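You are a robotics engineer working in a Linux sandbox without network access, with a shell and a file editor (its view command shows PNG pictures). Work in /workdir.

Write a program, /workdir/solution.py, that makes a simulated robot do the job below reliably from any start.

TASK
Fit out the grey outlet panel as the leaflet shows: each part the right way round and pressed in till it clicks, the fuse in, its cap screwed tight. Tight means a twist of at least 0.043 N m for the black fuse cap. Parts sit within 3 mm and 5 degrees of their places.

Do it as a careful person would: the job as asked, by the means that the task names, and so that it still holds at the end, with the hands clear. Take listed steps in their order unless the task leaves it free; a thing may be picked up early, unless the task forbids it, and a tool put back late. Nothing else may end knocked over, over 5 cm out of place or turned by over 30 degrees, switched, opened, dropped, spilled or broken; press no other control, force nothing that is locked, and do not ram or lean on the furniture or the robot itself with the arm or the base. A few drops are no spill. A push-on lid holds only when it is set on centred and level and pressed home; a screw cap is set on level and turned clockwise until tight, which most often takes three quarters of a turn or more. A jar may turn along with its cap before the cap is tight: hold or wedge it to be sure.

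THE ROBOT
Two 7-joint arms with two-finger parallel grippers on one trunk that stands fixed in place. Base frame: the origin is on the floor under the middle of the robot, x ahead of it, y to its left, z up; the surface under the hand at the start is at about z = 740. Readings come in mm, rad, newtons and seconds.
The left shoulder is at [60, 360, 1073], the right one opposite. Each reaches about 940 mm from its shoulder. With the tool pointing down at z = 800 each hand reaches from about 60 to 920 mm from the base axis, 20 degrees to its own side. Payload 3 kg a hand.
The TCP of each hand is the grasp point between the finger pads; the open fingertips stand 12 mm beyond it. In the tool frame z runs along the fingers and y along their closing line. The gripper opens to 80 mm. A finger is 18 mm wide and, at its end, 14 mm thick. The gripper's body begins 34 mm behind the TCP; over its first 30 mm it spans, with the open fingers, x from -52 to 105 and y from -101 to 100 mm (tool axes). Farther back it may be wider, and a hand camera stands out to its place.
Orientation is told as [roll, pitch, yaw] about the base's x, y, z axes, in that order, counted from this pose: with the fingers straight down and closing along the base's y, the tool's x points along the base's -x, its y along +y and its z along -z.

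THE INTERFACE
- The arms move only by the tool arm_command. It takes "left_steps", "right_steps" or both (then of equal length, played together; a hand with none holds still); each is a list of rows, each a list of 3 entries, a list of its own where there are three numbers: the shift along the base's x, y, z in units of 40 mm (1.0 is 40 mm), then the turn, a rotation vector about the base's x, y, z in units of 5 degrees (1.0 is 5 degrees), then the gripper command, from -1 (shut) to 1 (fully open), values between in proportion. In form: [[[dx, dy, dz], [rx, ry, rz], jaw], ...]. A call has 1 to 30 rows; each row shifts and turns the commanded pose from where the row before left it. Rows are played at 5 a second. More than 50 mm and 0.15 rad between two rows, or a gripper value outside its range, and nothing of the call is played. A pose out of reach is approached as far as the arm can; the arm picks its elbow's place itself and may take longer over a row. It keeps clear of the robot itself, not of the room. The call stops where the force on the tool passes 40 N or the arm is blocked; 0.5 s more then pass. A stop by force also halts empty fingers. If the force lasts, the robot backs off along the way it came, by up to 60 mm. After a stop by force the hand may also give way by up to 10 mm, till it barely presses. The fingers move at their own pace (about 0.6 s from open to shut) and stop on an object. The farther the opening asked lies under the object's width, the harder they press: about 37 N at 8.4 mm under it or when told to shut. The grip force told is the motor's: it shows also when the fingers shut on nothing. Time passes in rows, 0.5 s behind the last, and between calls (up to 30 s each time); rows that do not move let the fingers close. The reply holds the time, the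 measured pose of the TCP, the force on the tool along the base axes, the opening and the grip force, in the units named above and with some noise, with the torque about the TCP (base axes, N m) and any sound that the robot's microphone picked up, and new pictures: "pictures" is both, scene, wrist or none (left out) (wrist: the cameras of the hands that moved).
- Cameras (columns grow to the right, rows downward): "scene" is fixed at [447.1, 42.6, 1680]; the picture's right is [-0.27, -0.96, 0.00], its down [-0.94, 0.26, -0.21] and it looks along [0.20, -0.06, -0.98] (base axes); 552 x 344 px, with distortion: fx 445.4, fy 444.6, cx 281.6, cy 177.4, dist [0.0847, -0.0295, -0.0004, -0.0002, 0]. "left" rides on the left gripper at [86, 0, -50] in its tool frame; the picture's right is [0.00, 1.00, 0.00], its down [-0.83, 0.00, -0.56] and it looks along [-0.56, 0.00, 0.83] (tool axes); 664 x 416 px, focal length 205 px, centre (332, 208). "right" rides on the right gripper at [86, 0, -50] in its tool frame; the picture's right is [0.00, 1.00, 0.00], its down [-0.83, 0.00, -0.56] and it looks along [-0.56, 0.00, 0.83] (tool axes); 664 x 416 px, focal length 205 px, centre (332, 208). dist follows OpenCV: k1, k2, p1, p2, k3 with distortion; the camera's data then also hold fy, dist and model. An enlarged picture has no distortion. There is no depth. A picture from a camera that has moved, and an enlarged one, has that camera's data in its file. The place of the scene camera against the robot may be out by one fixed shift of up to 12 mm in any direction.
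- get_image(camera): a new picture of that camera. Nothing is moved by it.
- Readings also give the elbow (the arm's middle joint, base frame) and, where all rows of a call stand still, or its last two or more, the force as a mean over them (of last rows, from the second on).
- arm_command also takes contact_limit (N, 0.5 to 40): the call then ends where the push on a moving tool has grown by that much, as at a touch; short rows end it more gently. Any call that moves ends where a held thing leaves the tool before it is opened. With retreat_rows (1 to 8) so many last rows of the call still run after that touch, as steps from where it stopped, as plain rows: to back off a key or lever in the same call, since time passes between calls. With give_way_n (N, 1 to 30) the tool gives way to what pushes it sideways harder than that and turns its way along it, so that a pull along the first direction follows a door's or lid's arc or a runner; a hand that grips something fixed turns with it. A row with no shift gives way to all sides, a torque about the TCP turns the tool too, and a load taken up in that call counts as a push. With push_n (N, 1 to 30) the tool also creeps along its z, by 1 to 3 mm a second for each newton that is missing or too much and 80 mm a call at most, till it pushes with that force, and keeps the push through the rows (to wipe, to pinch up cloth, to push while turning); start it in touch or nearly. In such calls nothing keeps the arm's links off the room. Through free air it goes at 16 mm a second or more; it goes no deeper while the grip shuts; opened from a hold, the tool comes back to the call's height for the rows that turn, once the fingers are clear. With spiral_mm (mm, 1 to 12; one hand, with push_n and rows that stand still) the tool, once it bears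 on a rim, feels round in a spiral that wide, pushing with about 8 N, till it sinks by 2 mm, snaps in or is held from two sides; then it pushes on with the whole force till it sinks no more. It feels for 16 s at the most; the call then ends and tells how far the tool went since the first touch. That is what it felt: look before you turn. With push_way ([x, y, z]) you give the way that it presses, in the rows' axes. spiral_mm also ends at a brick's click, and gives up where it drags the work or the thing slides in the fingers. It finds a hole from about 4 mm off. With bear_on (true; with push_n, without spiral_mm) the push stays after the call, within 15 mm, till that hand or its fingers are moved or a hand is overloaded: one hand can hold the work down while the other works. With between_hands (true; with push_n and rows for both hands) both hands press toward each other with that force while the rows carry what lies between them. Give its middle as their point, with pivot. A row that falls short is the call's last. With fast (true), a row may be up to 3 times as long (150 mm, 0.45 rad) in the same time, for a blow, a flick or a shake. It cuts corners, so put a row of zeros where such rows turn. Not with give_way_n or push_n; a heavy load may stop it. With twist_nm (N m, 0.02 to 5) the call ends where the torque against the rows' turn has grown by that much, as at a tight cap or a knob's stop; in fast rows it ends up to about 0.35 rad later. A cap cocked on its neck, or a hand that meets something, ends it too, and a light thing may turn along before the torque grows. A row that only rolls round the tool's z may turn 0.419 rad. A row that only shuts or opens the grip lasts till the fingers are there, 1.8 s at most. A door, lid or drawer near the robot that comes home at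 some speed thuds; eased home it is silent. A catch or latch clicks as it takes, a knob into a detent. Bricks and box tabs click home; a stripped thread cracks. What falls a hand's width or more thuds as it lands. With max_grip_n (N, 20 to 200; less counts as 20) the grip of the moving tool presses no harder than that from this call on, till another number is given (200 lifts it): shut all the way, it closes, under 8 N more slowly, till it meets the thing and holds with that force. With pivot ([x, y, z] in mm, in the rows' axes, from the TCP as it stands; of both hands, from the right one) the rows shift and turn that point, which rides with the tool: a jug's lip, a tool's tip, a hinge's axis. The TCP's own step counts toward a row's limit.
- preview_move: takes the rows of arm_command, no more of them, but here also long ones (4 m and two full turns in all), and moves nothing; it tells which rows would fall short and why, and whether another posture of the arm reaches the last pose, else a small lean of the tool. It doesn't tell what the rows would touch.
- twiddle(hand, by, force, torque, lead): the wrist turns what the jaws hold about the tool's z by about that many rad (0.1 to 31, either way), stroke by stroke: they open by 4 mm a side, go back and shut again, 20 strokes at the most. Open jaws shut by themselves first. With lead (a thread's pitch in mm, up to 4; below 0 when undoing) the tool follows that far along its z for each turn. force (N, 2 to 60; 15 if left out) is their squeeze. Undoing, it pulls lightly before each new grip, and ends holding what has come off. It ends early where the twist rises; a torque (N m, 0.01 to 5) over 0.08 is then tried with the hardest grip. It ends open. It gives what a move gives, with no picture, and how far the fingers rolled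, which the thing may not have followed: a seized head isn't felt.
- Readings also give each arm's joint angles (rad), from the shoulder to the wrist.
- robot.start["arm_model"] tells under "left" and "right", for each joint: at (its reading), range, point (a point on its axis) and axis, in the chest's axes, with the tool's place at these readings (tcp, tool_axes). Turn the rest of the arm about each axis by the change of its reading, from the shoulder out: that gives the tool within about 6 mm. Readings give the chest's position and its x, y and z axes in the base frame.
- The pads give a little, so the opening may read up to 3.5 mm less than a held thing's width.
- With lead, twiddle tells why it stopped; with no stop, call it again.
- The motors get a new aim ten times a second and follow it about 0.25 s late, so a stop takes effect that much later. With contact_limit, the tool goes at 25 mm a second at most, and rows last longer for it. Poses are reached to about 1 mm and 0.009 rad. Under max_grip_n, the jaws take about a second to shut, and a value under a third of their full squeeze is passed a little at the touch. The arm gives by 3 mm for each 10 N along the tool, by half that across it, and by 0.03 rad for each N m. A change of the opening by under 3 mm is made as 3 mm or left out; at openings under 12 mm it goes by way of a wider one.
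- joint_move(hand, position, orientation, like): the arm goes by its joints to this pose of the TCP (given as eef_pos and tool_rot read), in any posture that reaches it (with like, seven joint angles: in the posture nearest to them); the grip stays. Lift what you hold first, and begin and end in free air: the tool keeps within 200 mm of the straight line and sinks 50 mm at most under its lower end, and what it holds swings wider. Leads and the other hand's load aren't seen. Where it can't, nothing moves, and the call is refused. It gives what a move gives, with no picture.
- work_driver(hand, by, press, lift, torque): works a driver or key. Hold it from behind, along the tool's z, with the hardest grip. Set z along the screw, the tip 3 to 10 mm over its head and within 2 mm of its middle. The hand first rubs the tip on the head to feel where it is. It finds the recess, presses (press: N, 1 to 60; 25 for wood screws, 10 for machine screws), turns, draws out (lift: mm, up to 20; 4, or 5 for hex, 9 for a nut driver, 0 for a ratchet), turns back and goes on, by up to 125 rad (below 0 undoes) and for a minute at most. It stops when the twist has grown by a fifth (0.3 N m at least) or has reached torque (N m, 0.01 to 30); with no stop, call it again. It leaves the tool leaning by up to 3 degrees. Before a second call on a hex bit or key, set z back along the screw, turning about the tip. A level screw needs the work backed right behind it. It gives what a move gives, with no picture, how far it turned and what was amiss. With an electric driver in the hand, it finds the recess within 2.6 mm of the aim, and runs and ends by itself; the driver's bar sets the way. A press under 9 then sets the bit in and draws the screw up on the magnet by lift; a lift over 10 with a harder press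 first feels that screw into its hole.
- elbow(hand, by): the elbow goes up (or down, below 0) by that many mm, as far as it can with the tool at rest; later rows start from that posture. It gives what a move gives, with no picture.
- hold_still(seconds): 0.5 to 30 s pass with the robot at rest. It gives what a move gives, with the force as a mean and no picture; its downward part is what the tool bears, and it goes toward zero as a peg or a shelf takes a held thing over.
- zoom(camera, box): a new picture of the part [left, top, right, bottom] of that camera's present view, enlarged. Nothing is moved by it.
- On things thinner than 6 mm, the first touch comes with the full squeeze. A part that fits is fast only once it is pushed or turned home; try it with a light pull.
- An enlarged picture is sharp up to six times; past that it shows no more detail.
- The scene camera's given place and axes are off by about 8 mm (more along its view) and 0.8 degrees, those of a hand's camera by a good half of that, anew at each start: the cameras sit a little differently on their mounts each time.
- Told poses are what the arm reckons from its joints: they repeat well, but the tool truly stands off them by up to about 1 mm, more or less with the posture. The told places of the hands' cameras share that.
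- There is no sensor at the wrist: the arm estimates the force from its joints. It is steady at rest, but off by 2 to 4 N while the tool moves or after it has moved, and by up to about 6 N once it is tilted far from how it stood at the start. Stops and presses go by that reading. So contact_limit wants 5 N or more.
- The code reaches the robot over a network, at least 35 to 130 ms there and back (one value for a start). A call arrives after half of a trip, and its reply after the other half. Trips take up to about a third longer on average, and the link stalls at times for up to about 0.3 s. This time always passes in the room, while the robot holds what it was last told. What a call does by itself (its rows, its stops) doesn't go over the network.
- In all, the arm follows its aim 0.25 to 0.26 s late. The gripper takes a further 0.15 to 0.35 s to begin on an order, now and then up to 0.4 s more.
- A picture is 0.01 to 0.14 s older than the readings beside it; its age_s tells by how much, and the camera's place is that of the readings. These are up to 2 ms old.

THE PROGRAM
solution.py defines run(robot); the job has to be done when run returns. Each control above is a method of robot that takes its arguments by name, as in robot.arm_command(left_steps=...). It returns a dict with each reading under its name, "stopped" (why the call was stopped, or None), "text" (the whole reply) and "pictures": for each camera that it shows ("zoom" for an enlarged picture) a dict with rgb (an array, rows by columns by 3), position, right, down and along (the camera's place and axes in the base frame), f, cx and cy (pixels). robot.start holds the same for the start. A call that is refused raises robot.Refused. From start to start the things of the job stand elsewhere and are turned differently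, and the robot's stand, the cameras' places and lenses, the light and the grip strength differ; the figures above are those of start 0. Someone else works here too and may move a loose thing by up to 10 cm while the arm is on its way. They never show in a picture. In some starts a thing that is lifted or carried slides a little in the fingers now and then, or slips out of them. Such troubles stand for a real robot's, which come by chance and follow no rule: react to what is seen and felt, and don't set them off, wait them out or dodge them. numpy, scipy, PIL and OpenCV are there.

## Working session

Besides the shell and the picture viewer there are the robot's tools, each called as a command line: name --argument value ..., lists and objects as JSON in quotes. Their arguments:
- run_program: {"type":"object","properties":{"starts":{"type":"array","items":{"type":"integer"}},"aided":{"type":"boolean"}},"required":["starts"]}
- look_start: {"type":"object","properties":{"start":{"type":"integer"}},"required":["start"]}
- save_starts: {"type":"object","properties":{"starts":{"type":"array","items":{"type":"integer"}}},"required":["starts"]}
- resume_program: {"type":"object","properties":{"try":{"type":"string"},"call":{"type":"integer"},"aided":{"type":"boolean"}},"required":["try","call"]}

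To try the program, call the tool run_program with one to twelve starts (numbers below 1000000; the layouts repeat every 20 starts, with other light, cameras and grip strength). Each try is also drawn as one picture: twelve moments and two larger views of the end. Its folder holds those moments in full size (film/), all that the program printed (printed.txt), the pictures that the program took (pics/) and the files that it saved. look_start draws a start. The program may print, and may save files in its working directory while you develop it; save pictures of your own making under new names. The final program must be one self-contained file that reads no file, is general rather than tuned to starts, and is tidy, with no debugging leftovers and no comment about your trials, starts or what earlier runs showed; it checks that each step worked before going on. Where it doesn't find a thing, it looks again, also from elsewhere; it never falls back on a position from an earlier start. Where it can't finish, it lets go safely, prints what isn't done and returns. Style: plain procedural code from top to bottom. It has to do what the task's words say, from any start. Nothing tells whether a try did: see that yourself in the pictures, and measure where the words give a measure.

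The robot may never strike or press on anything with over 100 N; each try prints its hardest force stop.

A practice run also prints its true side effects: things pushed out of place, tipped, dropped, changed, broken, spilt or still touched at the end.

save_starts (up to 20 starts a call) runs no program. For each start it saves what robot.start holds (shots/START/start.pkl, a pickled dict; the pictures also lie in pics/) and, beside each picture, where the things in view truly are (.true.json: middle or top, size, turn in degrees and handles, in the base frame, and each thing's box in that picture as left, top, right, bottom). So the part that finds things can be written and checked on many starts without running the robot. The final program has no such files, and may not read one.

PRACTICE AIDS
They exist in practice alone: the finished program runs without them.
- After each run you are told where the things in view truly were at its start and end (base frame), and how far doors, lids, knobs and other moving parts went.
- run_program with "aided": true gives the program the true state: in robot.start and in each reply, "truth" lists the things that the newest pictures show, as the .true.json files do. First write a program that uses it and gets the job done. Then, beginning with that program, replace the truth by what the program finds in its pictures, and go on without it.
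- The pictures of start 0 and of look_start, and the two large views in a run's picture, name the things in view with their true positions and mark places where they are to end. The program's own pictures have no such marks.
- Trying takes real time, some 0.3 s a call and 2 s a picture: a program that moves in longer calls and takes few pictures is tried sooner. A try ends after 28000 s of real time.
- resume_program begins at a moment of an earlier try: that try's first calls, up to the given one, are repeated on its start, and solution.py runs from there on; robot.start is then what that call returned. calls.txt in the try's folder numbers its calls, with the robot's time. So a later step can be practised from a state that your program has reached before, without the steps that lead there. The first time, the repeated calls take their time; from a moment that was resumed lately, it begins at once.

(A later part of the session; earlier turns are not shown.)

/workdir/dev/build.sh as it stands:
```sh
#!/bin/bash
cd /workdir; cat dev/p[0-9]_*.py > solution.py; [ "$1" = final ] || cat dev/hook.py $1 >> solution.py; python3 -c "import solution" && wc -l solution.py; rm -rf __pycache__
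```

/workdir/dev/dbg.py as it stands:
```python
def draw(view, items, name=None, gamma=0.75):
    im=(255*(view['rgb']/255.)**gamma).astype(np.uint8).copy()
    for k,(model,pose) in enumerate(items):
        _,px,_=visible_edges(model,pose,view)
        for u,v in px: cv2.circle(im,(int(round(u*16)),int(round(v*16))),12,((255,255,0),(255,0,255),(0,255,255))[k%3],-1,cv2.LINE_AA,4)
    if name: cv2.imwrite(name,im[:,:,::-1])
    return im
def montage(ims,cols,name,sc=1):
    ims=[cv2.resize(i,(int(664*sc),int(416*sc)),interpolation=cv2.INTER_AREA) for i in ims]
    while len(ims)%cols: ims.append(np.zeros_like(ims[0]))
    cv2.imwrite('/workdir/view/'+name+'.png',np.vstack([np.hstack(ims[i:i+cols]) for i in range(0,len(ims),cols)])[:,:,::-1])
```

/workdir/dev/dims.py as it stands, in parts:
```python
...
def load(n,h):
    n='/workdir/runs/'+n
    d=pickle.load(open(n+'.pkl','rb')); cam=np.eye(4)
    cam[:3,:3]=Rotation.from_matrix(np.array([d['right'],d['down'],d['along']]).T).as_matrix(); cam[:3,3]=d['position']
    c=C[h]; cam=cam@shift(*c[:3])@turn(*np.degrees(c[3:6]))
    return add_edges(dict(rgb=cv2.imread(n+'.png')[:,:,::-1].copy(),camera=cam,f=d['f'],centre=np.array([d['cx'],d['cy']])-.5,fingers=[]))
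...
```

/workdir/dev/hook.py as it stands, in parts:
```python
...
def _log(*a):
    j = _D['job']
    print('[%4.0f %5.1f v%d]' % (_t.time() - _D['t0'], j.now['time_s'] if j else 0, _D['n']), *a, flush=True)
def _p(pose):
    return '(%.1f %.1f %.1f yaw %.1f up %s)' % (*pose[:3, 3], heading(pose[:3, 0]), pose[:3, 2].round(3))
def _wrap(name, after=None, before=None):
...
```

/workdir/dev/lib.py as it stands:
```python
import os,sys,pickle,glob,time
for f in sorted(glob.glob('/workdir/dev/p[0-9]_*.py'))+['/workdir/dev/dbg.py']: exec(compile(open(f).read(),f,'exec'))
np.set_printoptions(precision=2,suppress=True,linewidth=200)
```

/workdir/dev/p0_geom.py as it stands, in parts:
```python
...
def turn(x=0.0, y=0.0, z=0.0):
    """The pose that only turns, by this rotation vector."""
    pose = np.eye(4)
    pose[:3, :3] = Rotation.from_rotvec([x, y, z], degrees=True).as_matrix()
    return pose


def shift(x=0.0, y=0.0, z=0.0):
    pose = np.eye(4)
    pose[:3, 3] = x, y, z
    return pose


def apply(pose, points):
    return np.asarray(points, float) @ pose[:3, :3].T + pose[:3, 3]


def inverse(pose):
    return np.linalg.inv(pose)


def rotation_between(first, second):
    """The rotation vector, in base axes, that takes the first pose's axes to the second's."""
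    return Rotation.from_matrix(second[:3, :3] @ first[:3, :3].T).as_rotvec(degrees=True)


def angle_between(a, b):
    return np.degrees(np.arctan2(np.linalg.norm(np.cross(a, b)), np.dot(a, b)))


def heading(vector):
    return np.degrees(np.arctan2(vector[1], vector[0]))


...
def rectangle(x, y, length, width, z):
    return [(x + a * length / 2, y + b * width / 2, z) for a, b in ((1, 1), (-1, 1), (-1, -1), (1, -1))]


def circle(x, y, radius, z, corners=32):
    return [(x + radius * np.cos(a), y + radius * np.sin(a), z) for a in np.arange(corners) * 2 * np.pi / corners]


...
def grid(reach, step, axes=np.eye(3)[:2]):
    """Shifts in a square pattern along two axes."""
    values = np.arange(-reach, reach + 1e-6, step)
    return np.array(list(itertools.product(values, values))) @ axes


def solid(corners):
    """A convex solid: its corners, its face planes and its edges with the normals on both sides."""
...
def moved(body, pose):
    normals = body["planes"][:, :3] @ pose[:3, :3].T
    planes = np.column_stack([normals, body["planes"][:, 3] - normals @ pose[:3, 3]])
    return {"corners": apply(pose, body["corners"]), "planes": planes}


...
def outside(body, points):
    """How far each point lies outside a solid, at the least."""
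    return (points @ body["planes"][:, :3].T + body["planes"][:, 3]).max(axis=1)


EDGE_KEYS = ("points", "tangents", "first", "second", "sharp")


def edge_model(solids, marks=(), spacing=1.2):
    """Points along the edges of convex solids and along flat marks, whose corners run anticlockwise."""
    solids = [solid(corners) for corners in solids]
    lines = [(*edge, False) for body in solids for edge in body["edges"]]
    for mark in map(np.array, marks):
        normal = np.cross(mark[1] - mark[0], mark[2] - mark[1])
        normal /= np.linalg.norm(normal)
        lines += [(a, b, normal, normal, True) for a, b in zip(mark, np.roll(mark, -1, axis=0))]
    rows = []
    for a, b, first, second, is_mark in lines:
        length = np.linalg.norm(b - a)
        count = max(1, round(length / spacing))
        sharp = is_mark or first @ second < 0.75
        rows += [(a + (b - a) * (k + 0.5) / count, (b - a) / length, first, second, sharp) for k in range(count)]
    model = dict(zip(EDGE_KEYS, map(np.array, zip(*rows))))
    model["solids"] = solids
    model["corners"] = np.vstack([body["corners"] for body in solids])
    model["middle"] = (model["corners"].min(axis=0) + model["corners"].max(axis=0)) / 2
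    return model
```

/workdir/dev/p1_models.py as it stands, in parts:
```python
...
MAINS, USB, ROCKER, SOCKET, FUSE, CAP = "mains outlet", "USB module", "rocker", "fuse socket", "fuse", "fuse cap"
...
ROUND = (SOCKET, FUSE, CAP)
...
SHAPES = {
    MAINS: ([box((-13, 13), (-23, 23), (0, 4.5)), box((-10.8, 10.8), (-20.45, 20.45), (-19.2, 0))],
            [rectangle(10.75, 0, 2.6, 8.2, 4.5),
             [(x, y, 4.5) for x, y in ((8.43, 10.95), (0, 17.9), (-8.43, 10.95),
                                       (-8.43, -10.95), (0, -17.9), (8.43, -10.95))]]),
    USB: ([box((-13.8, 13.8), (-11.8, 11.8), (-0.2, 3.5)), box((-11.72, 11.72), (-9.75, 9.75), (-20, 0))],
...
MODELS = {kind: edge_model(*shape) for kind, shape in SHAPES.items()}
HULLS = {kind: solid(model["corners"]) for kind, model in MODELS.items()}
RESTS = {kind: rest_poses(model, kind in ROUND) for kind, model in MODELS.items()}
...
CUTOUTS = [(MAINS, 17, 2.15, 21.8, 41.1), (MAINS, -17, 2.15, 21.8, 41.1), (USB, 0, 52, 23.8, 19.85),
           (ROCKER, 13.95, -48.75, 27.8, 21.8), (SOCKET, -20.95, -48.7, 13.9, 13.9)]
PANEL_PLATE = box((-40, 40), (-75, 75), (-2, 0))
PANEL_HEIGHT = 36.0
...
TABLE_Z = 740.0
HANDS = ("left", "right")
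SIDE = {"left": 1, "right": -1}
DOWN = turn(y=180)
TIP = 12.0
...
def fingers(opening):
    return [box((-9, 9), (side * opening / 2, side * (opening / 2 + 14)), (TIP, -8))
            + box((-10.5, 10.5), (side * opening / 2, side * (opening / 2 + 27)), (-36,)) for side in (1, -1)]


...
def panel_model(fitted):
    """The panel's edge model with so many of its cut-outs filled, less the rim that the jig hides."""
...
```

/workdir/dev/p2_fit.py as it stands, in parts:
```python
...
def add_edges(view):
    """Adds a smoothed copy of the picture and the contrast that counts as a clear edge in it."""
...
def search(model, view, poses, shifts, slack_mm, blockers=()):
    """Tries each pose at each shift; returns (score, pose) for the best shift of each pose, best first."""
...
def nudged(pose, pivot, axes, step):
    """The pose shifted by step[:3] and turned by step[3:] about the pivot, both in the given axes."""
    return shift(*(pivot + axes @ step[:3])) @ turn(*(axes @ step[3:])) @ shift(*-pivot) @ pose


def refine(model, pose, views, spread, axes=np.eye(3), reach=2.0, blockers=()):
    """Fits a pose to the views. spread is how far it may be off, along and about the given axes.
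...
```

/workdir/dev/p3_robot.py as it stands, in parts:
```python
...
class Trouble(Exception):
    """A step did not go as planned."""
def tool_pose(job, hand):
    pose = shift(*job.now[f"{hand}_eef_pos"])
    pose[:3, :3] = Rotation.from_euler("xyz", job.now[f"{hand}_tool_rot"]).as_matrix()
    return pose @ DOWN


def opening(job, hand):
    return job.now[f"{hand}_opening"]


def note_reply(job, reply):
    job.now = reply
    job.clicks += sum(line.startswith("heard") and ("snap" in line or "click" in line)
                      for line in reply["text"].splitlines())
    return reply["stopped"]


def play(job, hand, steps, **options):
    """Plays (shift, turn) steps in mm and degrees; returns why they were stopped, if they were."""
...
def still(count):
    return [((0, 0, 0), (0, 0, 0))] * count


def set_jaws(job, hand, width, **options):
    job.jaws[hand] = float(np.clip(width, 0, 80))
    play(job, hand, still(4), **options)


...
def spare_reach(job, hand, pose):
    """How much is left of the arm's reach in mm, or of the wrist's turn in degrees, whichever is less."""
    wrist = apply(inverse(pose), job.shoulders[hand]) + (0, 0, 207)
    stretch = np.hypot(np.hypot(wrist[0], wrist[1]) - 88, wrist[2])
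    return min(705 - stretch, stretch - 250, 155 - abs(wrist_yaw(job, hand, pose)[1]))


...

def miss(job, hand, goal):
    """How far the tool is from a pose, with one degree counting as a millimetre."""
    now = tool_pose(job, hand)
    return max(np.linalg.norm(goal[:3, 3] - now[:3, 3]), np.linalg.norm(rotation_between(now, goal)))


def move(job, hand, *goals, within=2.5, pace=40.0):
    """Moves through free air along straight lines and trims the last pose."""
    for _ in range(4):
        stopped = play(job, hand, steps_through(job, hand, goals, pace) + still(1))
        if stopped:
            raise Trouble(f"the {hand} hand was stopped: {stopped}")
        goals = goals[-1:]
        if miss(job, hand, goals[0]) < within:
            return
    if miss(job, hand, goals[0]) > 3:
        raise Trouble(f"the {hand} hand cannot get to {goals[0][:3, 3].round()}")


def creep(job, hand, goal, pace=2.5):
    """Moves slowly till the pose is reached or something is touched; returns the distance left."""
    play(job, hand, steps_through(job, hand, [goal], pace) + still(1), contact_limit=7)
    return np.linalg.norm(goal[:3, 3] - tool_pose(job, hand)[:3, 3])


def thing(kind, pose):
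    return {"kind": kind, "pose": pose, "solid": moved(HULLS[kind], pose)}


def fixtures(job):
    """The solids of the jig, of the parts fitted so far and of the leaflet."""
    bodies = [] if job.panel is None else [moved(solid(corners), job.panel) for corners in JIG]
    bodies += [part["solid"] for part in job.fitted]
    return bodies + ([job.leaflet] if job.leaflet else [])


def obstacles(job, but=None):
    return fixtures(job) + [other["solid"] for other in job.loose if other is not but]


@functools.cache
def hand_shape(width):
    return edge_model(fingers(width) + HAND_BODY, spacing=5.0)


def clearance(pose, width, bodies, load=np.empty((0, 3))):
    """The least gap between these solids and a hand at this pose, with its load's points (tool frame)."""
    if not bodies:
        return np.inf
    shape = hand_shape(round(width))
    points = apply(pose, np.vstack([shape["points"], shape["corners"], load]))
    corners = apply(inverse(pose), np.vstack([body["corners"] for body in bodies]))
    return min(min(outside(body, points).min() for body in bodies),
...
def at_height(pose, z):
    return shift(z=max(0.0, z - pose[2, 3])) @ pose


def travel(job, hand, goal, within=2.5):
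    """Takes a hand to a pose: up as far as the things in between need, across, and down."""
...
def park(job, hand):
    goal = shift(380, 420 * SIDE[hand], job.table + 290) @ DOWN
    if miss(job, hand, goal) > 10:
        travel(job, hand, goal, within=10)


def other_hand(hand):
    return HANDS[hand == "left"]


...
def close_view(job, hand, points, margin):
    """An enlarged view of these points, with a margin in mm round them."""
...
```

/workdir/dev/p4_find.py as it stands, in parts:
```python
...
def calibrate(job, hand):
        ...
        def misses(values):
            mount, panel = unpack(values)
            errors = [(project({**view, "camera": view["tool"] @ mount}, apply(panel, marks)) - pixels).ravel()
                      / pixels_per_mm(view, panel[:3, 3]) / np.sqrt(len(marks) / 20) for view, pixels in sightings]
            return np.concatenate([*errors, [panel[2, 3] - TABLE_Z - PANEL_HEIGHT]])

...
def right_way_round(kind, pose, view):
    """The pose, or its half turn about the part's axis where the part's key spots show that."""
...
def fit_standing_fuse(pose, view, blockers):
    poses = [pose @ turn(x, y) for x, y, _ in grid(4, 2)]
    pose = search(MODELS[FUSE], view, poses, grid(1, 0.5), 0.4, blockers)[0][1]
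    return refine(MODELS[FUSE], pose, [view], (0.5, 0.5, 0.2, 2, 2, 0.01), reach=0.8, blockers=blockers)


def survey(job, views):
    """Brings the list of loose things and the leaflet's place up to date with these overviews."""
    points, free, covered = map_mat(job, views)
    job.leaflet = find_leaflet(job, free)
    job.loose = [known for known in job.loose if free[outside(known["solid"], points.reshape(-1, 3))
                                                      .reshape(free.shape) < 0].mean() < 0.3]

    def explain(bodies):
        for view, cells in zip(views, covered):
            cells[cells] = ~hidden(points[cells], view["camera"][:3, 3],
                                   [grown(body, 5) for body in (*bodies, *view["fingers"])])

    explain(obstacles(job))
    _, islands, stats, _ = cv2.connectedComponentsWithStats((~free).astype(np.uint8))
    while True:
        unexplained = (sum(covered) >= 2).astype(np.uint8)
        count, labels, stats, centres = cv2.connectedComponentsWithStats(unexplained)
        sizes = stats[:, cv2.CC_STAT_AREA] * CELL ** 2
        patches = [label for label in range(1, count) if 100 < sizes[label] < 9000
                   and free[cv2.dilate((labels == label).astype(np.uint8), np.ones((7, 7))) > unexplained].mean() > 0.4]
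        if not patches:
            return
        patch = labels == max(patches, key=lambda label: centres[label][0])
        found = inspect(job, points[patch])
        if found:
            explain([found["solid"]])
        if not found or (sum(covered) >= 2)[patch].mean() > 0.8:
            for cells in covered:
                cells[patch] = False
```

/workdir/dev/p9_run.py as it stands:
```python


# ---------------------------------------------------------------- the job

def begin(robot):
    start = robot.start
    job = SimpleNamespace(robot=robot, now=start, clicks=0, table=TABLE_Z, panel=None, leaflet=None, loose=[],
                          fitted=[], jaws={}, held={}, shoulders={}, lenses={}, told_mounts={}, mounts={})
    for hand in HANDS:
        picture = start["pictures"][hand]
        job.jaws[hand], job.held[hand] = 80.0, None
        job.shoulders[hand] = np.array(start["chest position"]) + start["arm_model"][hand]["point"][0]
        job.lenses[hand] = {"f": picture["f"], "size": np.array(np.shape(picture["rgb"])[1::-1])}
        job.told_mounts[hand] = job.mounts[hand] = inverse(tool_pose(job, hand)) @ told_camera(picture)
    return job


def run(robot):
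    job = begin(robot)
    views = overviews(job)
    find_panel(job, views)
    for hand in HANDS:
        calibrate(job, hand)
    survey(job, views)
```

```bash
cd /workdir; cat > dev/p5_handle.py <<'E'


# ---------------------------------------------------------------- taking and passing parts

# Heights in a part's frame: where the fingertips end when it is held for fitting, and how far
# the fingers of a hand may reach that holds it from behind to pass it on.
TIPS_AT = {MAINS: -1.5, USB: -2.5, ROCKER: -3.0, SOCKET: 4.0, FUSE: 22.0, CAP: 8.0}
TAIL_ENDS = {MAINS: -5.5, USB: -6.0, ROCKER: -6.5, SOCKET: -8.0, FUSE: 18.0, CAP: 5.5}


def grip_width(kind, grip, margin=0.0):
    """How wide a part is between the fingers, given its pose in the tool frame."""
    points = apply(grip, MODELS[kind]["points"])
    between = points[(np.abs(points[:, 0]) < 9 + margin) & (points[:, 2] < TIP + margin)]
    return np.ptp(between[:, 1]) if len(between) else 0.0


def grasps(job, part):
    """The (tool pose, lean, whether its top end is left free for the other hand) that can take a part."""
    kind, pose = part["kind"], part["pose"]
    axis = pose[:3, 2]
    if abs(axis[2]) > 0.8:
        tips = apply(pose, (0, 0, TIPS_AT[kind] if axis[2] > 0 else TAIL_ENDS[kind]))
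        yaws = [(heading(pose[:3, 0]) + yaw, axis[2] < 0) for yaw in range(0, 360, 15 if kind in ROUND else 90)]
    else:
        tips = apply(pose, (0, 0, TAIL_ENDS[kind] - 9)) - (0, 0, 8)
        yaws = [(heading(axis), True), (heading(axis) + 180, False)]
    floor = apply(pose, MODELS[kind]["corners"])[:, 2].min()
    for (yaw, top_free), lean in itertools.product(yaws, (0, 12, -12, 24, -24)):
        z = max(tips[2], floor + 1.2 + 9 * abs(np.sin(np.radians(lean))))
        yield shift(*tips[:2], z) @ turn(z=yaw) @ turn(y=lean) @ shift(z=TIP) @ DOWN, lean, top_free


def fitting_pose(kind, grip, seat):
    """The tool's pose when a part with this grip is at its seat; round parts leave the yaw at zero."""
    tool = seat @ inverse(grip)
    if kind in ROUND:
        tool = seat @ turn(z=90 - heading(tool[:3, 1])) @ inverse(grip)
    return tool


def fitting_ease(job, hand, kind, grip, seat):
    """How much room the arm has to fit a part with this grip; below 0 it cannot."""
    tool = fitting_pose(kind, grip, seat)
    return min(spare_reach(job, hand, tool), 4 * (15 - angle_between(tool[:3, 2], (0, 0, -1))))


def choose_grasp(job, part, seat):
    """The best (hand, tool pose, use): to fit the part, to pass it on, or else to move it to a free spot."""
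    kind, bodies, options = part["kind"], obstacles(job, but=part), []
    for tool, lean, top_free in grasps(job, part):
        grip = inverse(tool) @ part["pose"]
        gap = min(clearance(tool @ shift(z=-back), grip_width(kind, grip, 2) + 9, bodies) for back in (0, 25, 55))
        for hand in HANDS:
            ease = min(spare_reach(job, hand, tool @ shift(z=-back)) for back in (0, 55))
            if ease < 0 or gap < 1.5:
                continue
            use = "move"
            if lean == 0 and top_free:
                use = "pass"
            elif lean == 0 and fitting_ease(job, hand, kind, grip, seat) > 0:
                use, ease = "fit", min(ease, fitting_ease(job, hand, kind, grip, seat))
            cost = 60 * (use == "move") + abs(lean) - 6 * min(gap, 8) - 0.3 * min(ease, 60)
            if use == "fit" and kind not in ROUND:
                cost += 12 * (abs(grip[1, 0]) > 0.7) * (1 if kind == MAINS else -1)
            options.append((cost + 0.01 * np.linalg.norm(tool[:3, 3] - job.shoulders[hand]), hand, tool, use))
    if not options:
        raise Trouble(f"no hand can get at the {kind}")
    return min(options, key=lambda option: option[0])[1:]


def look_again(job, hand, part):
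    """The present pose of a loose part, as this hand sees it from where it is."""
    kind, pose, blockers = part["kind"], part["pose"], obstacles(job, but=part)
    model = MODELS[kind]
    view = close_view(job, hand, apply(pose, model["corners"]), 10)
    if kind == FUSE and abs(pose[2, 2]) > 0.8:
        pose, support = fit_standing_fuse(pose, view, blockers)
    else:
        centre = apply(pose, model["middle"])
        poses = [nudged(pose, centre, np.eye(3), np.array([0, 0, 0, 0, 0, yaw])) for yaw in (-8, -4, 0, 4, 8)]
        pose = search(model, view, poses, grid(6, 1), 0.8, blockers)[0][1]
        pose, support = refine(model, pose, [view], (2, 2, 0.3, 0.3, 0.3, 3), reach=1.5, blockers=blockers)
    if support < 0.5:
        job.loose = [other for other in job.loose if other is not part]
        raise Trouble(f"the {kind} is no longer where it was seen")
    return right_way_round(kind, pose, view)


def close_on(job, hand, kind, pose):
    """Shuts the fingers on a part at this pose and checks that they stop at its width."""
    grip = inverse(tool_pose(job, hand)) @ pose
    width = grip_width(kind, grip)
    set_jaws(job, hand, 0, max_grip_n=25 if kind == FUSE else 200)
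    if not -4 < opening(job, hand) - width < 2:
        raise Trouble(f"the fingers stopped at {opening(job, hand):.0f} mm, not on the {kind}")
    job.held[hand] = {"kind": kind, "pose": shift(y=-apply(grip, MODELS[kind]["middle"])[1]) @ grip}


def check_grip(job, hand):
    """Measures how the part really sits between the fingers."""
    held = job.held[hand]
    kind, model, blockers = held["kind"], MODELS[held["kind"]], obstacles(job)
    view = close_view(job, hand, apply(tool_pose(job, hand) @ held["pose"], model["corners"]), 7)
    tool, axes = view["tool"], view["tool"][:3, :3]
    spread = (2, 1, 1, 1, 3, 1)
    pose, support = refine(model, tool @ held["pose"], [view], spread, axes, blockers=blockers)
    if support < 0.85:
        poses = [tool @ shift(z=6) @ turn(y=tilt) @ shift(z=-6) @ held["pose"] for tilt in range(-30, 31, 3)]
        for _, start in search(model, view, poses, grid(9, 1, axes.T[::2]), 0.7, blockers)[:3]:
            slid, slid_support = refine(model, start, [view], (3, 1, 3, 1, 3, 1), axes, blockers=blockers)
            if slid_support > support + 0.05:
                pose, support = slid, slid_support
    if support < 0.4 or opening(job, hand) < 2:
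        raise Trouble(f"the {kind} is not seen in the {hand} hand")
    held["pose"] = inverse(tool) @ right_way_round(kind, pose, view)


def pick(job, part, seat):
    """Picks a loose part up; returns the hand and what its grip is good for."""
    kind = part["kind"]
    for _ in range(3):
        hand, tool, use = choose_grasp(job, part, seat)
        park(job, other_hand(hand))
        grip, bodies = inverse(tool) @ part["pose"], obstacles(job, but=part)
        width = grip_width(kind, grip, 2)
        job.jaws[hand] = width + (15 if clearance(tool, width + 15, bodies) > 4 else 9)
        travel(job, hand, tool @ shift(z=-55))
        part.update(thing(kind, look_again(job, hand, part)))
        planned = tool
        tool = min((option[0] for option in grasps(job, part)), key=lambda pose: apart(pose, planned))
        if apart(tool, planned) < 4 and apart(inverse(tool) @ part["pose"], grip) < 90:
            break
    move(job, hand, tool @ shift(z=-40), within=0.7)
    if creep(job, hand, tool, pace=5) > 2.5:
        raise Trouble(f"the fingers met something on their way down to the {kind}")
    close_on(job, hand, kind, part["pose"])
    job.loose = [other for other in job.loose if other is not part]
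    move(job, hand, shift(z=45) @ tool_pose(job, hand), pace=12)
    check_grip(job, hand)
    return hand, use


def free_spot(job, x, y):
    """A point of the mat near (x, y) with room all round."""
    points = grid(100, 10) + (x, y, job.table + 5)
    room = np.min([outside(body, points) for body in obstacles(job)], axis=0)
    return points[np.argmax(np.minimum(room, 70) - 0.15 * np.linalg.norm(points[:, :2] - (x, y), axis=1))] - (0, 0, 5)


def let_go(job, hand, rise=45.0):
    """Opens the fingers a little and draws them straight back."""
    set_jaws(job, hand, opening(job, hand) + 8)
    job.held[hand] = None
    move(job, hand, tool_pose(job, hand) @ shift(z=-rise), within=4, pace=15)


def put_down(job, hand):
    """Sets the held part on a free spot that both hands can reach."""
    kind, grip = job.held[hand]["kind"], job.held[hand]["pose"]
    spot, options = free_spot(job, 480, 120 * SIDE[hand]), []
    spins = range(0, 360, 5) if kind in ROUND else (0,)
    for rest, spin in itertools.product(RESTS[kind], spins):
        tool = rest @ turn(z=spin) @ inverse(grip)
        options.append((angle_between(tool[:3, 2], (0, 0, -1)), turn(z=90 - heading(tool[:3, 1])) @ tool))
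    tool = shift(*spot) @ min(options, key=lambda option: option[0])[1]
    park(job, other_hand(hand))
    travel(job, hand, shift(z=25) @ tool)
    creep(job, hand, shift(z=-0.5) @ tool)
    let_go(job, hand)
    job.loose.append(thing(kind, tool @ grip))


def hand_over(job, giver):
    """Passes a part that is held from behind to the other hand, which takes it along its axis."""
    taker, held, side = other_hand(giver), job.held[giver], SIDE[giver]
    kind, model = held["kind"], MODELS[held["kind"]]

    def taking_pose(pose, giving):
        yaw = heading(-pose[:3, :3].T @ giving[:3, 1]) - 90
        return pose @ shift(z=TIPS_AT[kind] + TIP) @ turn(z=yaw if kind in ROUND else 90 * round(yaw / 90)) @ DOWN

    tilt = angle_between(taking_pose(held["pose"], np.eye(4))[:3, 2], (0, 0, 1)) / 2
    giving = turn(x=-side * tilt) @ turn(z=-side * 90) @ DOWN
    lowest = apply(giving, hand_shape(0)["corners"])[:, 2].min()
    giving = shift(*free_spot(job, 460, 0) + (0, 0, 50 - lowest)) @ giving
    travel(job, giver, giving)
    check_grip(job, giver)
    pose = tool_pose(job, giver) @ held["pose"]
    taking = taking_pose(pose, giving)
    job.jaws[taker] = grip_width(kind, inverse(taking) @ pose, 0.5) + 14
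    travel(job, taker, taking @ shift(z=-130), within=5)
    move(job, taker, taking @ shift(z=-35))
    view = close_view(job, taker, apply(pose, model["corners"]), 8)
    blockers = [moved(solid(corners), tool_pose(job, giver)) for corners in fingers(opening(job, giver))]
    pose = search(model, view, [pose], grid(5, 0.7, taking[:3, :2].T), 0.6, blockers)[0][1]
    pose, support = refine(model, pose, [view], (2, 2, 1, 1.5, 1.5, 1.5), taking[:3, :3], 1.5, blockers)
    if support < 0.4:
        raise Trouble(f"the {taker} hand does not see the {kind} in the {giver} hand")
    taking = taking_pose(pose, giving)
    move(job, taker, taking @ shift(z=-15), within=0.6)
    if creep(job, taker, taking) > 3:
        raise Trouble(f"the {taker} hand met something before it reached the {kind}")
    close_on(job, taker, kind, pose)
    let_go(job, giver, rise=110)
    park(job, giver)
    check_grip(job, taker)
    return taker


def fetch(job, kind, seat):
    """Gets a part of this kind into a hand, held so that it can be fitted; returns the hand."""
    for _ in range(4):
        parts = [part for part in job.loose if part["kind"] == kind]
        if not parts:
            raise Trouble(f"no loose {kind} was found")
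        hand, use = pick(job, min(parts, key=lambda part: np.linalg.norm(part["pose"][:3, 3] - seat[:3, 3])), seat)
        if use == "pass":
            hand = hand_over(job, hand)
        if use != "move" and fitting_ease(job, hand, kind, job.held[hand]["pose"], seat) > 0:
            return hand
        put_down(job, hand)
    raise Trouble(f"no grip was found that lets the {kind} be fitted")
E
cat > dev/p6_fit_parts.py <<'E'


# ---------------------------------------------------------------- fitting parts

# The seats in the panel's frame, in the leaflet's order.
SEATS = [(kind, shift(x, y)) for kind, x, y, _, _ in CUTOUTS]
SEATS += [(FUSE, SEATS[-1][1] @ shift(z=-16)), (CAP, SEATS[-1][1] @ shift(z=3))]
# How far above its seat a part begins to enter, and where it is let go.
ENTRY = {MAINS: 19.2, USB: 20.0, ROCKER: 20.0, SOCKET: 26.0, FUSE: 26.0, CAP: 7.0}
LEAVE = {MAINS: 4.0, USB: 4.5, ROCKER: 5.0, SOCKET: 4.0, FUSE: 8.0, CAP: 3.0}
# The height of the face that is pressed, and the opening for it: the rocker is pressed on its bezel.
PRESS = {MAINS: (4.5, 14.0), USB: (4.0, 0.0), ROCKER: (3.0, 26.0), SOCKET: (10.0, 0.0)}


def fit_panel(job, hand, blockers=()):
    """The panel's pose as this hand sees it from where it is."""
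    model = panel_model(min(len(job.fitted), len(CUTOUTS)))
    view = close_view(job, hand, apply(job.panel, model["points"][::10]), 5)
    pose = search(model, view, [job.panel], grid(4, 0.5), 0.6, blockers)[0][1]
    pose, support = refine(model, pose, [view], (2, 2, 1.5, 0.4, 0.4, 1), reach=1.5, blockers=blockers)
    if support < 0.4:
        raise Trouble("the panel is not seen in its place")
    return pose


def seat_on(panel, seat):
    """A seat in the base frame, taken as level."""
    return shift(*(panel @ seat)[:3, 3]) @ turn(z=heading(panel[:3, 0]))


def insert(job, hand, seat):
    """Brings the held part into its opening, as far as the fingers can go with it."""
    held = job.held[hand]
    kind, entry = held["kind"], ENTRY[held["kind"]]

    def above(target, height):
        return shift(z=height) @ fitting_pose(kind, held["pose"], target)

    for _ in range(3):
        travel(job, hand, above(seat_on(job.panel, seat), entry + 22))
        check_grip(job, hand)
        in_hand = [moved(body, tool_pose(job, hand) @ held["pose"]) for body in MODELS[kind]["solids"]]
        target = seat_on(fit_panel(job, hand, in_hand), seat)
        if fitting_ease(job, hand, kind, held["pose"], target) < 0:
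            break
        leave = LEAVE[kind]
        while clearance(above(target, leave), opening(job, hand) + 9, fixtures(job)) < 1 and leave < entry - 6:
            leave += 0.5
        move(job, hand, above(target, entry + 3), within=0.35, pace=12)
        creep(job, hand, above(target, leave), pace=2)
        wanted = above(target, entry - min(6.0, entry - leave - 1.5))[2, 3]
        if tool_pose(job, hand)[2, 3] > wanted:
            play(job, hand, still(2), push_n=5 if kind in (FUSE, CAP) else 8, spiral_mm=4, push_way=[0, 0, -1])
        if tool_pose(job, hand)[2, 3] < wanted:
            return target
        move(job, hand, shift(z=20) @ tool_pose(job, hand), pace=8)
    raise Trouble(f"the {kind} does not go into its opening")


def height_over_seat(job, hand, kind, seat):
    """How far a part stands above its seat, or None where it is not seen there."""
    model, tool = MODELS[kind], tool_pose(job, hand)
    seen = seat_on(job.panel, seat)
    job.jaws[hand] = 50.0
    travel(job, hand, shift(*seen[:2, 3], job.panel[2, 3] + 75) @ turn(z=heading(tool[:3, 1]) - 90) @ DOWN)
    seen = seat_on(fit_panel(job, hand, [moved(HULLS[kind], seen)]), seat)
    blockers = [moved(solid(PANEL_PLATE), seen @ inverse(seat)), *(part["solid"] for part in job.fitted
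                                                                  if kind != CAP or part["kind"] != FUSE)]
    view = close_view(job, hand, apply(seen, model["corners"]), 8)
    heights = np.outer(np.arange(-2, 14, 0.25), (0, 0, 1))
    pose = search(model, view, [seen], heights, 0.4, blockers)[0][1]
    pose, support = refine(model, pose, [view], (0.1, 0.1, 2, 1, 1, 0.5), reach=1.0, blockers=blockers)
    if support < 0.45 or right_way_round(kind, pose, view) is not pose:
        return None
    return pose[2, 3] - seen[2, 3]


def press(job, hand, kind, target):
    """Presses a part that stands in its opening, harder and harder, till it clicks."""
    top, width = PRESS[kind]
    clicks, yaw = job.clicks, heading(tool_pose(job, hand)[:3, 1]) - 90
    yaw = -90 * SIDE[hand] if kind == ROCKER else 90 * round(yaw / 90)
    tool = target @ shift(z=top + TIP) @ turn(z=yaw) @ DOWN
    job.jaws[hand] = width
    move(job, hand, at_height(tool_pose(job, hand), tool[2, 3] + 25), shift(z=25) @ tool, within=0.6)
    creep(job, hand, tool, pace=3)
    for force in (14, 22, 30, 30):
        if job.clicks == clicks:
            play(job, hand, still(8), push_n=force)
    move(job, hand, shift(z=40) @ tool_pose(job, hand), within=15, pace=15)


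def screw_tight(job, hand):
    """Turns the cap till the twist stays up; returns whether it did."""
    for torque in (0.075, 0.1):
        for _ in range(6):
            note_reply(job, job.robot.twiddle(hand=hand, by=25, force=15, torque=torque, lead=1.0))
            if "twist" in job.now["text"]:
                break
        else:
            return False
    return True


def fit_part(job, kind, seat):
    """One step of the leaflet."""
    hand = fetch(job, kind, seat_on(job.panel, seat))
    target = insert(job, hand, seat)
    if kind == CAP:
        screw_tight(job, hand)
    let_go(job, hand, rise=25)
    if kind in PRESS:
        press(job, hand, kind, target)
    height = height_over_seat(job, hand, kind, seat)
    if height is None or abs(height) > 1.2:
        raise Trouble(f"the {kind} is not home")
    job.fitted.append(thing(kind, seat_on(job.panel, seat)))
E
python3 - <<'E'
s=open('/workdir/dev/p9_run.py').read()
s+='''    for kind, seat in SEATS:
        fit_part(job, kind, seat)
    for hand in HANDS:
        park(job, hand)
'''
open('/workdir/dev/p9_run.py','w').write(s)
s=open('/workdir/dev/p3_robot.py').read()
a=s.index('def miss('); b=s.index('def move(')
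s=s[:a]+'''def apart(first, second):
    """How far two poses are apart, with one degree counting as a millimetre."""
    return max(np.linalg.norm(first[:3, 3] - second[:3, 3]), np.linalg.norm(rotation_between(first, second)))


def miss(job, hand, goal):
    return apart(tool_pose(job, hand), goal)


'''+s[b:]
open('/workdir/dev/p3_robot.py','w').write(s)
s=open('/workdir/dev/p4_find.py').read()
s=s.replace("[panel[2, 3] - TABLE_Z - PANEL_HEIGHT]","[2 * (panel[2, 3] - TABLE_Z - PANEL_HEIGHT)]").replace("    _, islands, stats, _ = cv2.connectedComponentsWithStats((~free).astype(np.uint8))\n","")
open('/workdir/dev/p4_find.py','w').write(s)
E
cat >> dev/hook.py <<'E'
_S = {}
def _rf(r, model, pose, views, *a, **k): _S['support'] = r[1]
_wrap('refine', _rf)
def _t_(job, hand): return _p(tool_pose(job, hand) @ DOWN) + ' open %.1f F %s' % (opening(job, hand), np.array(job.now[hand + '_wrist_force']))
_wrap('choose_grasp', lambda r, job, part, seat: _log('grasp', part['kind'], r[0], r[2], _p(r[1] @ DOWN), 'gap %.1f' % clearance(r[1], grip_width(part['kind'], inverse(r[1]) @ part['pose'], 2) + 9, obstacles(job, but=part)), 'reach %.0f' % spare_reach(job, r[0], r[1])))
_wrap('look_again', lambda r, job, hand, part: _log('again %.2f' % _S['support'], _p(r), 'was', _p(part['pose'])))
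_wrap('close_on', lambda r, job, hand, kind, pose: _log('closed', _t_(job, hand), 'grip', _p(DOWN @ job.held[hand]['pose'])))
_wrap('check_grip', lambda r, job, hand: _log('grip %.2f' % _S['support'], _p(DOWN @ job.held[hand]['pose'])))
_wrap('creep', lambda r, job, hand, goal, **k: _log('creep left %.1f' % r, 'off', tool_pose(job, hand)[:3, 3] - goal[:3, 3], _t_(job, hand)))
_wrap('fit_panel', lambda r, job, hand, *a: _log('panel %.2f' % _S['support'], hand, _p(r)))
_wrap('insert', lambda r, job, hand, seat: _log('inserted', _t_(job, hand), 'part-seat', (tool_pose(job, hand) @ job.held[hand]['pose'])[:3, 3] - r[:3, 3]))
_wrap('height_over_seat', lambda r, job, hand, kind, seat: _log('height', kind, r, '%.2f' % _S['support']))
_wrap('put_down', lambda r, job, hand: _log('put down', _p(job.loose[-1]['pose'])))
def _pl(r, job, hand, steps, **o):
    if 'push_n' in o: _log('push', o, _t_(job, hand))
_wrap('play', _pl)
def _mvv(r, job, hand, *goals, within=2.5, **k):
    if within < 0.5: _log('trim', tool_pose(job, hand)[:3, 3] - goals[-1][:3, 3], rotation_between(goals[-1], tool_pose(job, hand)))
_wrap('move', _mvv)
E
dev/build.sh
```

```text
1245 solution.py
```

run_program --starts '[0]'

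```text
start 0: the program crashed; ended at 163 s after 87 calls; force stops 0; side effects: none; picture: runs/013_start0/film.png
truly, at the start (base frame, mm): white cartridge fuse middle [675.0, -212.0, 760.0], turned 90.0 degrees; black mains outlet middle [746.0, 94.0, 752.0], turned -151.0 degrees; black mains outlet middle [655.0, 258.0, 752.0], turned -176.0 degrees; grey usb module middle [764.0, 216.0, 752.0], turned -34.0 degrees; red rocker middle [760.0, -9.0, 754.0], turned -92.0 degrees; black fuse socket middle [482.0, -7.0, 749.0], turned 156.0 degrees; black fuse cap middle [629.0, -116.0, 748.0], turned 112.0 degrees; grey outlet panel middle [630.0, 30.0, 775.0], turned -90.0 degrees
truly, at the end (base frame, mm): white cartridge fuse middle [675.0, -212.0, 760.0], turned 90.0 degrees; black mains outlet middle [647.0, 32.0, 768.0], turned -90.0 degrees; black mains outlet middle [655.0, 258.0, 752.0], turned -176.0 degrees; grey usb module middle [764.0, 216.0, 752.0], turned -34.0 degrees; red rocker middle [760.0, -9.0, 754.0], turned -92.0 degrees; black fuse socket middle [482.0, -7.0, 749.0], turned 156.0 degrees; black fuse cap middle [629.0, -116.0, 748.0], turned 112.0 degrees; grey outlet panel middle [630.0, 30.0, 775.0], turned -90.0 degrees; leaflet middle [914.0, 47.0, 873.0], turned -87.0 degrees
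6.8 up [ 0.91 -0.4   0.1 ])
[  70 109.9 v24] identify [764.  -8. 740.] 7 9 0.77 rocker (759.3 -8.8 760.0 yaw -1.4 up [ 0.01 -0.    1.  ])
[  74 113.9 v25] identify [ 628. -115.  740.] 7 9 0.85 fuse cap (627.6 -116.5 739.9 yaw 0.5 up [-0.  0.  1.])
[  79 118.1 v26] identify [ 677. -190.  740.] 7 9 0.99 fuse block (674.3 -190.4 739.8 yaw 0.1 up [-0. -0.  1.])
[  79 118.1 v26] fuse 0.92 (673.9 -212.3 743.8 yaw 0.1 up [ 0. -0.  1.])
[  79 118.1 v26] grasp mains outlet left fit (747.2 94.3 771.6 yaw -60.5 up [-0.  0.  1.]) gap 9.5 reach 49
[  85 128.9 v27] again 1.00 (747.0 93.8 760.9 yaw -60.5 up [-0.  0.  1.]) was (747.2 94.3 761.1 yaw -60.5 up [-0.  0.  1.])
[  87 133.7 v27] creep left 0.7 off [ 0.06 -0.74 -0.11] (747.1 93.1 771.3 yaw -60.6 up [-0.  0.  1.]) open 61.0 F [ 0.2 -0.1 -0.3]
[  88 135.5 v27] closed (747.2 93.2 771.4 yaw -60.6 up [-0.  0.  1.]) open 44.8 F [ 0.   0.  -0.3] grip (-0.7 -0.0 -10.4 yaw 0.0 up [-0. -0.  1.])
[  90 137.1 v28] grip 0.99 (-0.3 0.1 -10.4 yaw 0.1 up [-0. -0.  1.])
[  93 140.3 v29] grip 0.97 (-0.4 0.1 -10.3 yaw 0.1 up [ 0. -0.  1.])
[  94 140.3 v30] panel 1.00 left (630.7 30.1 777.6 yaw 0.1 up [-0. -0.  1.])
[  97 145.1 v30] trim [ 0.56 -0.82  0.  ] [0.2  0.02 0.02]
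[ 100 147.9 v30] creep left 0.3 off [-0.04  0.28 -0.2 ] (648.0 32.5 791.7 yaw -0.0 up [-0. -0.  1.]) open 44.8 F [0.6 0.4 0.8]
[ 100 147.9 v30] inserted (648.0 32.5 791.7 yaw -0.0 up [-0. -0.  1.]) open 44.8 F [0.6 0.4 0.8] part-seat [-0.05  0.32  3.8 ]
[ 104 155.2 v30] creep left 1.2 off [0.44 0.61 0.93] (648.1 32.9 795.0 yaw 0.0 up [-0.  0.  1.]) open 13.8 F [-0.7  0.3  1.3]
[ 108 157.4 v30] push {'push_n': 14} (648.6 32.4 794.8 yaw 0.0 up [-0.  0.  1.]) open 13.8 F [-3.2  2.7 13.8]
[ 111 159.6 v30]    reply None ['heard: snap']
[ 111 159.6 v30] push {'push_n': 22} (648.6 32.3 793.4 yaw 0.0 up [-0.  0.  1.]) open 13.8 F [-6.   5.  22.1]
[ 113 162.8 v31] panel 0.56 left (631.4 29.9 775.6 yaw -0.0 up [ 0.01 -0.01  1.  ])
[ 114 162.8 v32] height mains outlet 1.6769572423289674 1.00
Traceback (most recent call last):
  File "solution.py", line 1180, in run
    fit_part(job, kind, seat)
    ~~~~~~~~^^^^^^^^^^^^^^^^^
  File "solution.py", line 1153, in fit_part
    raise Trouble(f"the {kind} is not home")
<run_path>.Trouble: the mains outlet is not home
```

```bash
cd /workdir; cat >> dev/dbg.py <<'E'
def loadv(run,n):
    f=glob.glob('/workdir/runs/%s*/v%03d.pkl'%(run,n))[0]
    d=pickle.load(open(f,'rb')); d['rgb']=cv2.imread(f[:-3]+'png')[:,:,::-1].copy()
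    d['fingers']=[moved(solid(c),d['tool']) for c in fingers(d['opening'])]
    return add_edges(d)
def loadjob(run):
    return SimpleNamespace(**pickle.load(open(glob.glob('/workdir/runs/%s*/job.pkl'%run)[0],'rb')))
def P(pose): return '(%.2f %.2f %.2f yaw %.2f up %s)' % (*pose[:3, 3], heading(pose[:3, 0]), pose[:3, 2].round(3).tolist())
E
python3 - <<'E'
exec(open('/workdir/dev/lib.py').read())
job=loadjob('013')
ims=[]
for n in (29,30,31,32):
    v=loadv('013',n); m=panel_model(0)
    res=search(m,v,[job.panel],grid(4,.5),.6)[0]; p,s=refine(m,res[1],[v],(2,2,1.5,.4,.4,1),reach=1.5)
    print(res[0],P(res[1]),P(p),s)
    ims.append(draw(v,[(m,p)]))
montage(ims,2,'m')
E
```

```text
0.9990525245666504 (629.81 29.49 775.77 yaw 0.18 up [0.0, 0.0, 1.0]) (628.73 29.71 776.71 yaw 0.77 up [-0.0, 0.005, 1.0]) 0.9692307710647583
0.9886106848716736 (630.81 29.99 775.77 yaw 0.18 up [0.0, 0.0, 1.0]) (630.94 30.44 775.61 yaw -0.24 up [0.024, 0.008, 1.0]) 0.5854844450950623
0.8675765991210938 (631.81 29.99 775.77 yaw 0.18 up [0.0, 0.0, 1.0]) (631.00 30.10 777.49 yaw 0.04 up [-0.001, -0.0, 1.0]) 0.7481266260147095
0.7203942537307739 (630.31 26.49 775.77 yaw 0.18 up [0.0, 0.0, 1.0]) (629.89 26.30 775.73 yaw 0.01 up [-0.002, -0.0, 1.0]) 0.4526616334915161
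```

View /workdir/view/m.png

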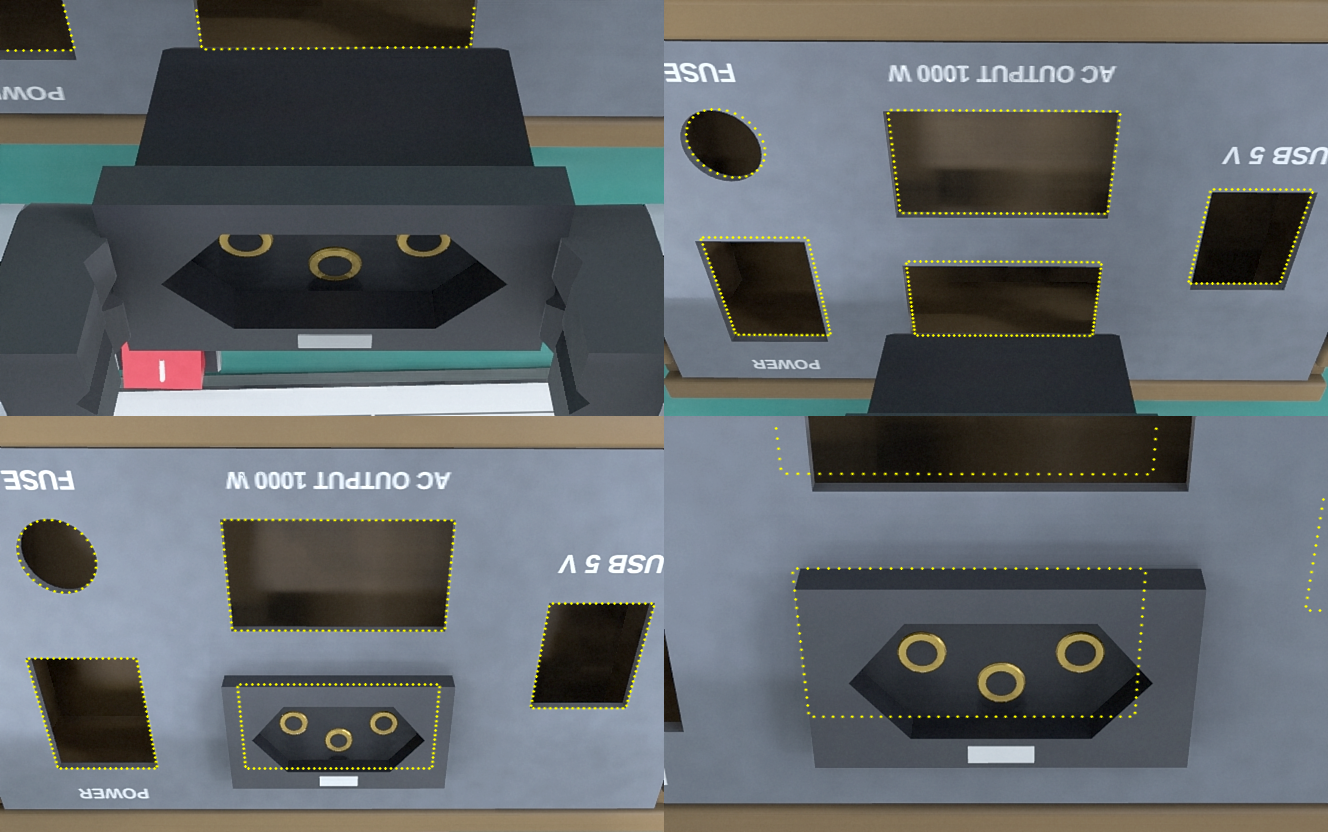

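```bash
cd /workdir; python3 - <<'E'
def sub(f,a,b):
    s=open('/workdir/dev/'+f).read(); assert s.count(a)==1,(f,a,s.count(a)); open('/workdir/dev/'+f,'w').write(s.replace(a,b))
sub('p0_geom.py','''EDGE_KEYS = ("points", "tangents", "first", "second", "sharp")


def edge_model(solids, marks=(), spacing=1.2):
    """Points along the edges of convex solids and along flat marks, whose corners run anticlockwise."""''','''def edge_model(solids, marks=(), holes=(), spacing=1.2):
    """Points along the edges of convex solids, flat marks (corners anticlockwise) and the rims of upright holes."""''')
sub('p0_geom.py','''    for mark in map(np.array, marks):''','''    lines += [(a, b, first * (-1, -1, 1), second * (-1, -1, 1), False) for corners in holes
              for a, b, first, second in solid(corners)["edges"] if a[2] == b[2]]
    for mark in map(np.array, marks):''')
sub('p0_geom.py','zip(EDGE_KEYS,','zip(("points", "tangents", "first", "second", "sharp"),')
sub('p0_geom.py','''np.vstack([body["corners"] for body in solids])
''','''np.vstack([body["corners"] for body in solids]) if solids else model["points"]
''')
s=open('/workdir/dev/p1_models.py').read()
s=s[:s.index('@functools.cache\ndef panel_model')]+'''@functools.cache
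def panel_model(fitted):
    """The edge model of the panel's cut-outs, with so many of them filled."""
    solids, marks, holes = [], [], []
    for kind, x, y, _, _ in CUTOUTS[:fitted]:
        solids += [apply(shift(x, y), corners) for corners in SHAPES[kind][0] if np.min(corners, axis=0)[2] > -1]
        marks += [apply(shift(x, y), corners) for corners in SHAPES[kind][1]]
    for kind, x, y, length, width in CUTOUTS[fitted:]:
        holes.append([corner for z in (0, -2) for corner in
                      (circle(x, y, length / 2, z) if kind in ROUND else rectangle(x, y, length, width, z))])
    return edge_model(solids, marks, holes)
'''
open('/workdir/dev/p1_models.py','w').write(s)
sub('p6_fit_parts.py','''    pose = search(model, view, [job.panel], grid(4, 0.5), 0.6, blockers)[0][1]
    pose, support = refine(model, pose, [view], (2, 2, 1.5, 0.4, 0.4, 1), reach=1.5, blockers=blockers)
''','''    poses = [job.panel @ shift(z=z) @ turn(z=yaw) for z in (-2, -1, 0, 1, 2) for yaw in (-0.6, 0, 0.6)]
    pose, support = best_fit(model, view, poses, grid(4, 0.33), 0.3, (2, 2, 1.5, 0.4, 0.4, 1), blockers)
''')
s=open('/workdir/dev/p2_fit.py').read()
s+='''

def best_fit(model, view, poses, shifts, slack_mm, spread, blockers=(), axes=np.eye(3)):
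    """Refines the best few of the poses that a search finds; returns the best (pose, support)."""
    fits = [refine(model, pose, [view], spread, axes, 2 * slack_mm, blockers)
            for _, pose in search(model, view, poses, shifts, slack_mm, blockers)[:3]]
    return max(fits, key=lambda fit: fit[1], default=(poses[0], 0.0))
'''
open('/workdir/dev/p2_fit.py','w').write(s)
sub('p3_robot.py','''def creep(''','''def home_in(job, hand, goal, way):
    """Comes to a pose from way (a vector) off it, in stages that each correct the last one's miss."""
    for share in (1.0, 0.6, 0.3, 0.0):
        move(job, hand, shift(*share * np.asarray(way)) @ goal, pace=8)


def creep(''')
sub('p6_fit_parts.py','''move(job, hand, above(target, entry + 3), within=0.35, pace=12)''','''home_in(job, hand, above(target, entry + 2.5), (0, 0, 13))''')
sub('p6_fit_parts.py','''shift(z=25) @ tool, within=0.6)
    creep(job, hand, tool, pace=3)''','''shift(z=25) @ tool)
    creep(job, hand, shift(z=9) @ tool, pace=4)
    creep(job, hand, tool, pace=3)''')
sub('p5_handle.py','''    move(job, hand, tool @ shift(z=-40), within=0.7)
    if creep(job, hand, tool, pace=5) > 2.5:''','''    move(job, hand, tool @ shift(z=-45))
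    if any(creep(job, hand, tool @ shift(z=-back), pace=5) > 2.5 for back in (22, 0)):''')
sub('p5_handle.py','''    move(job, taker, taking @ shift(z=-15), within=0.6)
''','''    home_in(job, taker, taking @ shift(z=-12), -16 * taking[:3, 2])
''')
sub('p5_handle.py','(2, 2, 0.3, 0.3, 0.3, 3)','(2, 2, 0.8, 0.3, 0.3, 3)')
sub('hook.py','''    if within < 0.5: _log''','''    if k.get('pace') == 8: _log''')
sub('hook.py','''_wrap('refine', _rf)''','''_wrap('refine', _rf); _wrap('best_fit', _rf if 0 else lambda r, *a, **k: _S.update(support=r[1]))''')
E
python3 - <<'E'
exec(open('/workdir/dev/lib.py').read())
job=loadjob('013')
for n in (30,31):
    v=loadv('013',n); m=panel_model(0)
    bl=[moved(HULLS[MAINS],job.panel@shift(17,2.15,41 if n==30 else 0))]
    poses = [job.panel @ shift(z=z) @ turn(z=yaw) for z in (-2, -1, 0, 1, 2) for yaw in (-0.6, 0, 0.6)]
    t=time.time();p,s=best_fit(m,v,poses,grid(4,.33),.3,(2,2,1.5,.4,.4,1),bl)
    print(P(p),s,time.time()-t)
for h,ns in (('left',range(6,13)),('right',range(13,20))):
  for n in ns:
    v=loadv('013',n); v['camera']=v['tool']@job.mounts[h]
    poses = [job.panel @ shift(z=z) @ turn(z=yaw) for z in (-2, -1, 0, 1, 2) for yaw in (-0.6, 0, 0.6)]
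    p,s=best_fit(m,v,poses,grid(4,.33),.3,(2,2,1.5,.4,.4,1)); print(h,P(p),round(s,2))
E
dev/build.sh
```

```text
(630.65 30.11 777.62 yaw 0.11 up [0.003, -0.001, 1.0]) 0.9228725433349609 0.386019229888916
(630.98 30.09 777.53 yaw 0.06 up [0.002, -0.0, 1.0]) 0.9349674582481384 0.32966136932373047
left (630.49 29.84 777.38 yaw 0.07 up [0.003, -0.001, 1.0]) 0.96
left (630.36 30.10 777.25 yaw -0.02 up [0.003, -0.0, 1.0]) 0.97
left (630.30 29.57 777.74 yaw -0.01 up [0.002, 0.0, 1.0]) 0.93
left (630.60 29.95 777.44 yaw 0.02 up [-0.001, -0.0, 1.0]) 0.99
left (630.73 30.22 777.42 yaw 0.06 up [-0.002, -0.004, 1.0]) 0.96
left (630.89 29.98 777.32 yaw 0.09 up [-0.002, 0.001, 1.0]) 1.0
left (631.14 30.19 777.54 yaw 0.11 up [-0.003, 0.003, 1.0]) 0.91
right (628.75 29.92 775.95 yaw 0.17 up [0.003, 0.0, 1.0]) 0.98
right (628.10 29.79 776.18 yaw 0.20 up [0.003, -0.001, 1.0]) 0.94
right (628.74 30.28 776.24 yaw 0.24 up [0.002, -0.002, 1.0]) 0.98
right (628.64 29.89 776.30 yaw 0.18 up [0.002, -0.003, 1.0]) 0.95
right (628.91 29.70 776.40 yaw 0.22 up [0.001, 0.002, 1.0]) 0.9
right (628.65 29.74 776.20 yaw 0.21 up [0.0, -0.006, 1.0]) 1.0
right (628.89 30.05 776.06 yaw 0.27 up [0.001, 0.004, 1.0]) 0.91
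1256 solution.py
```

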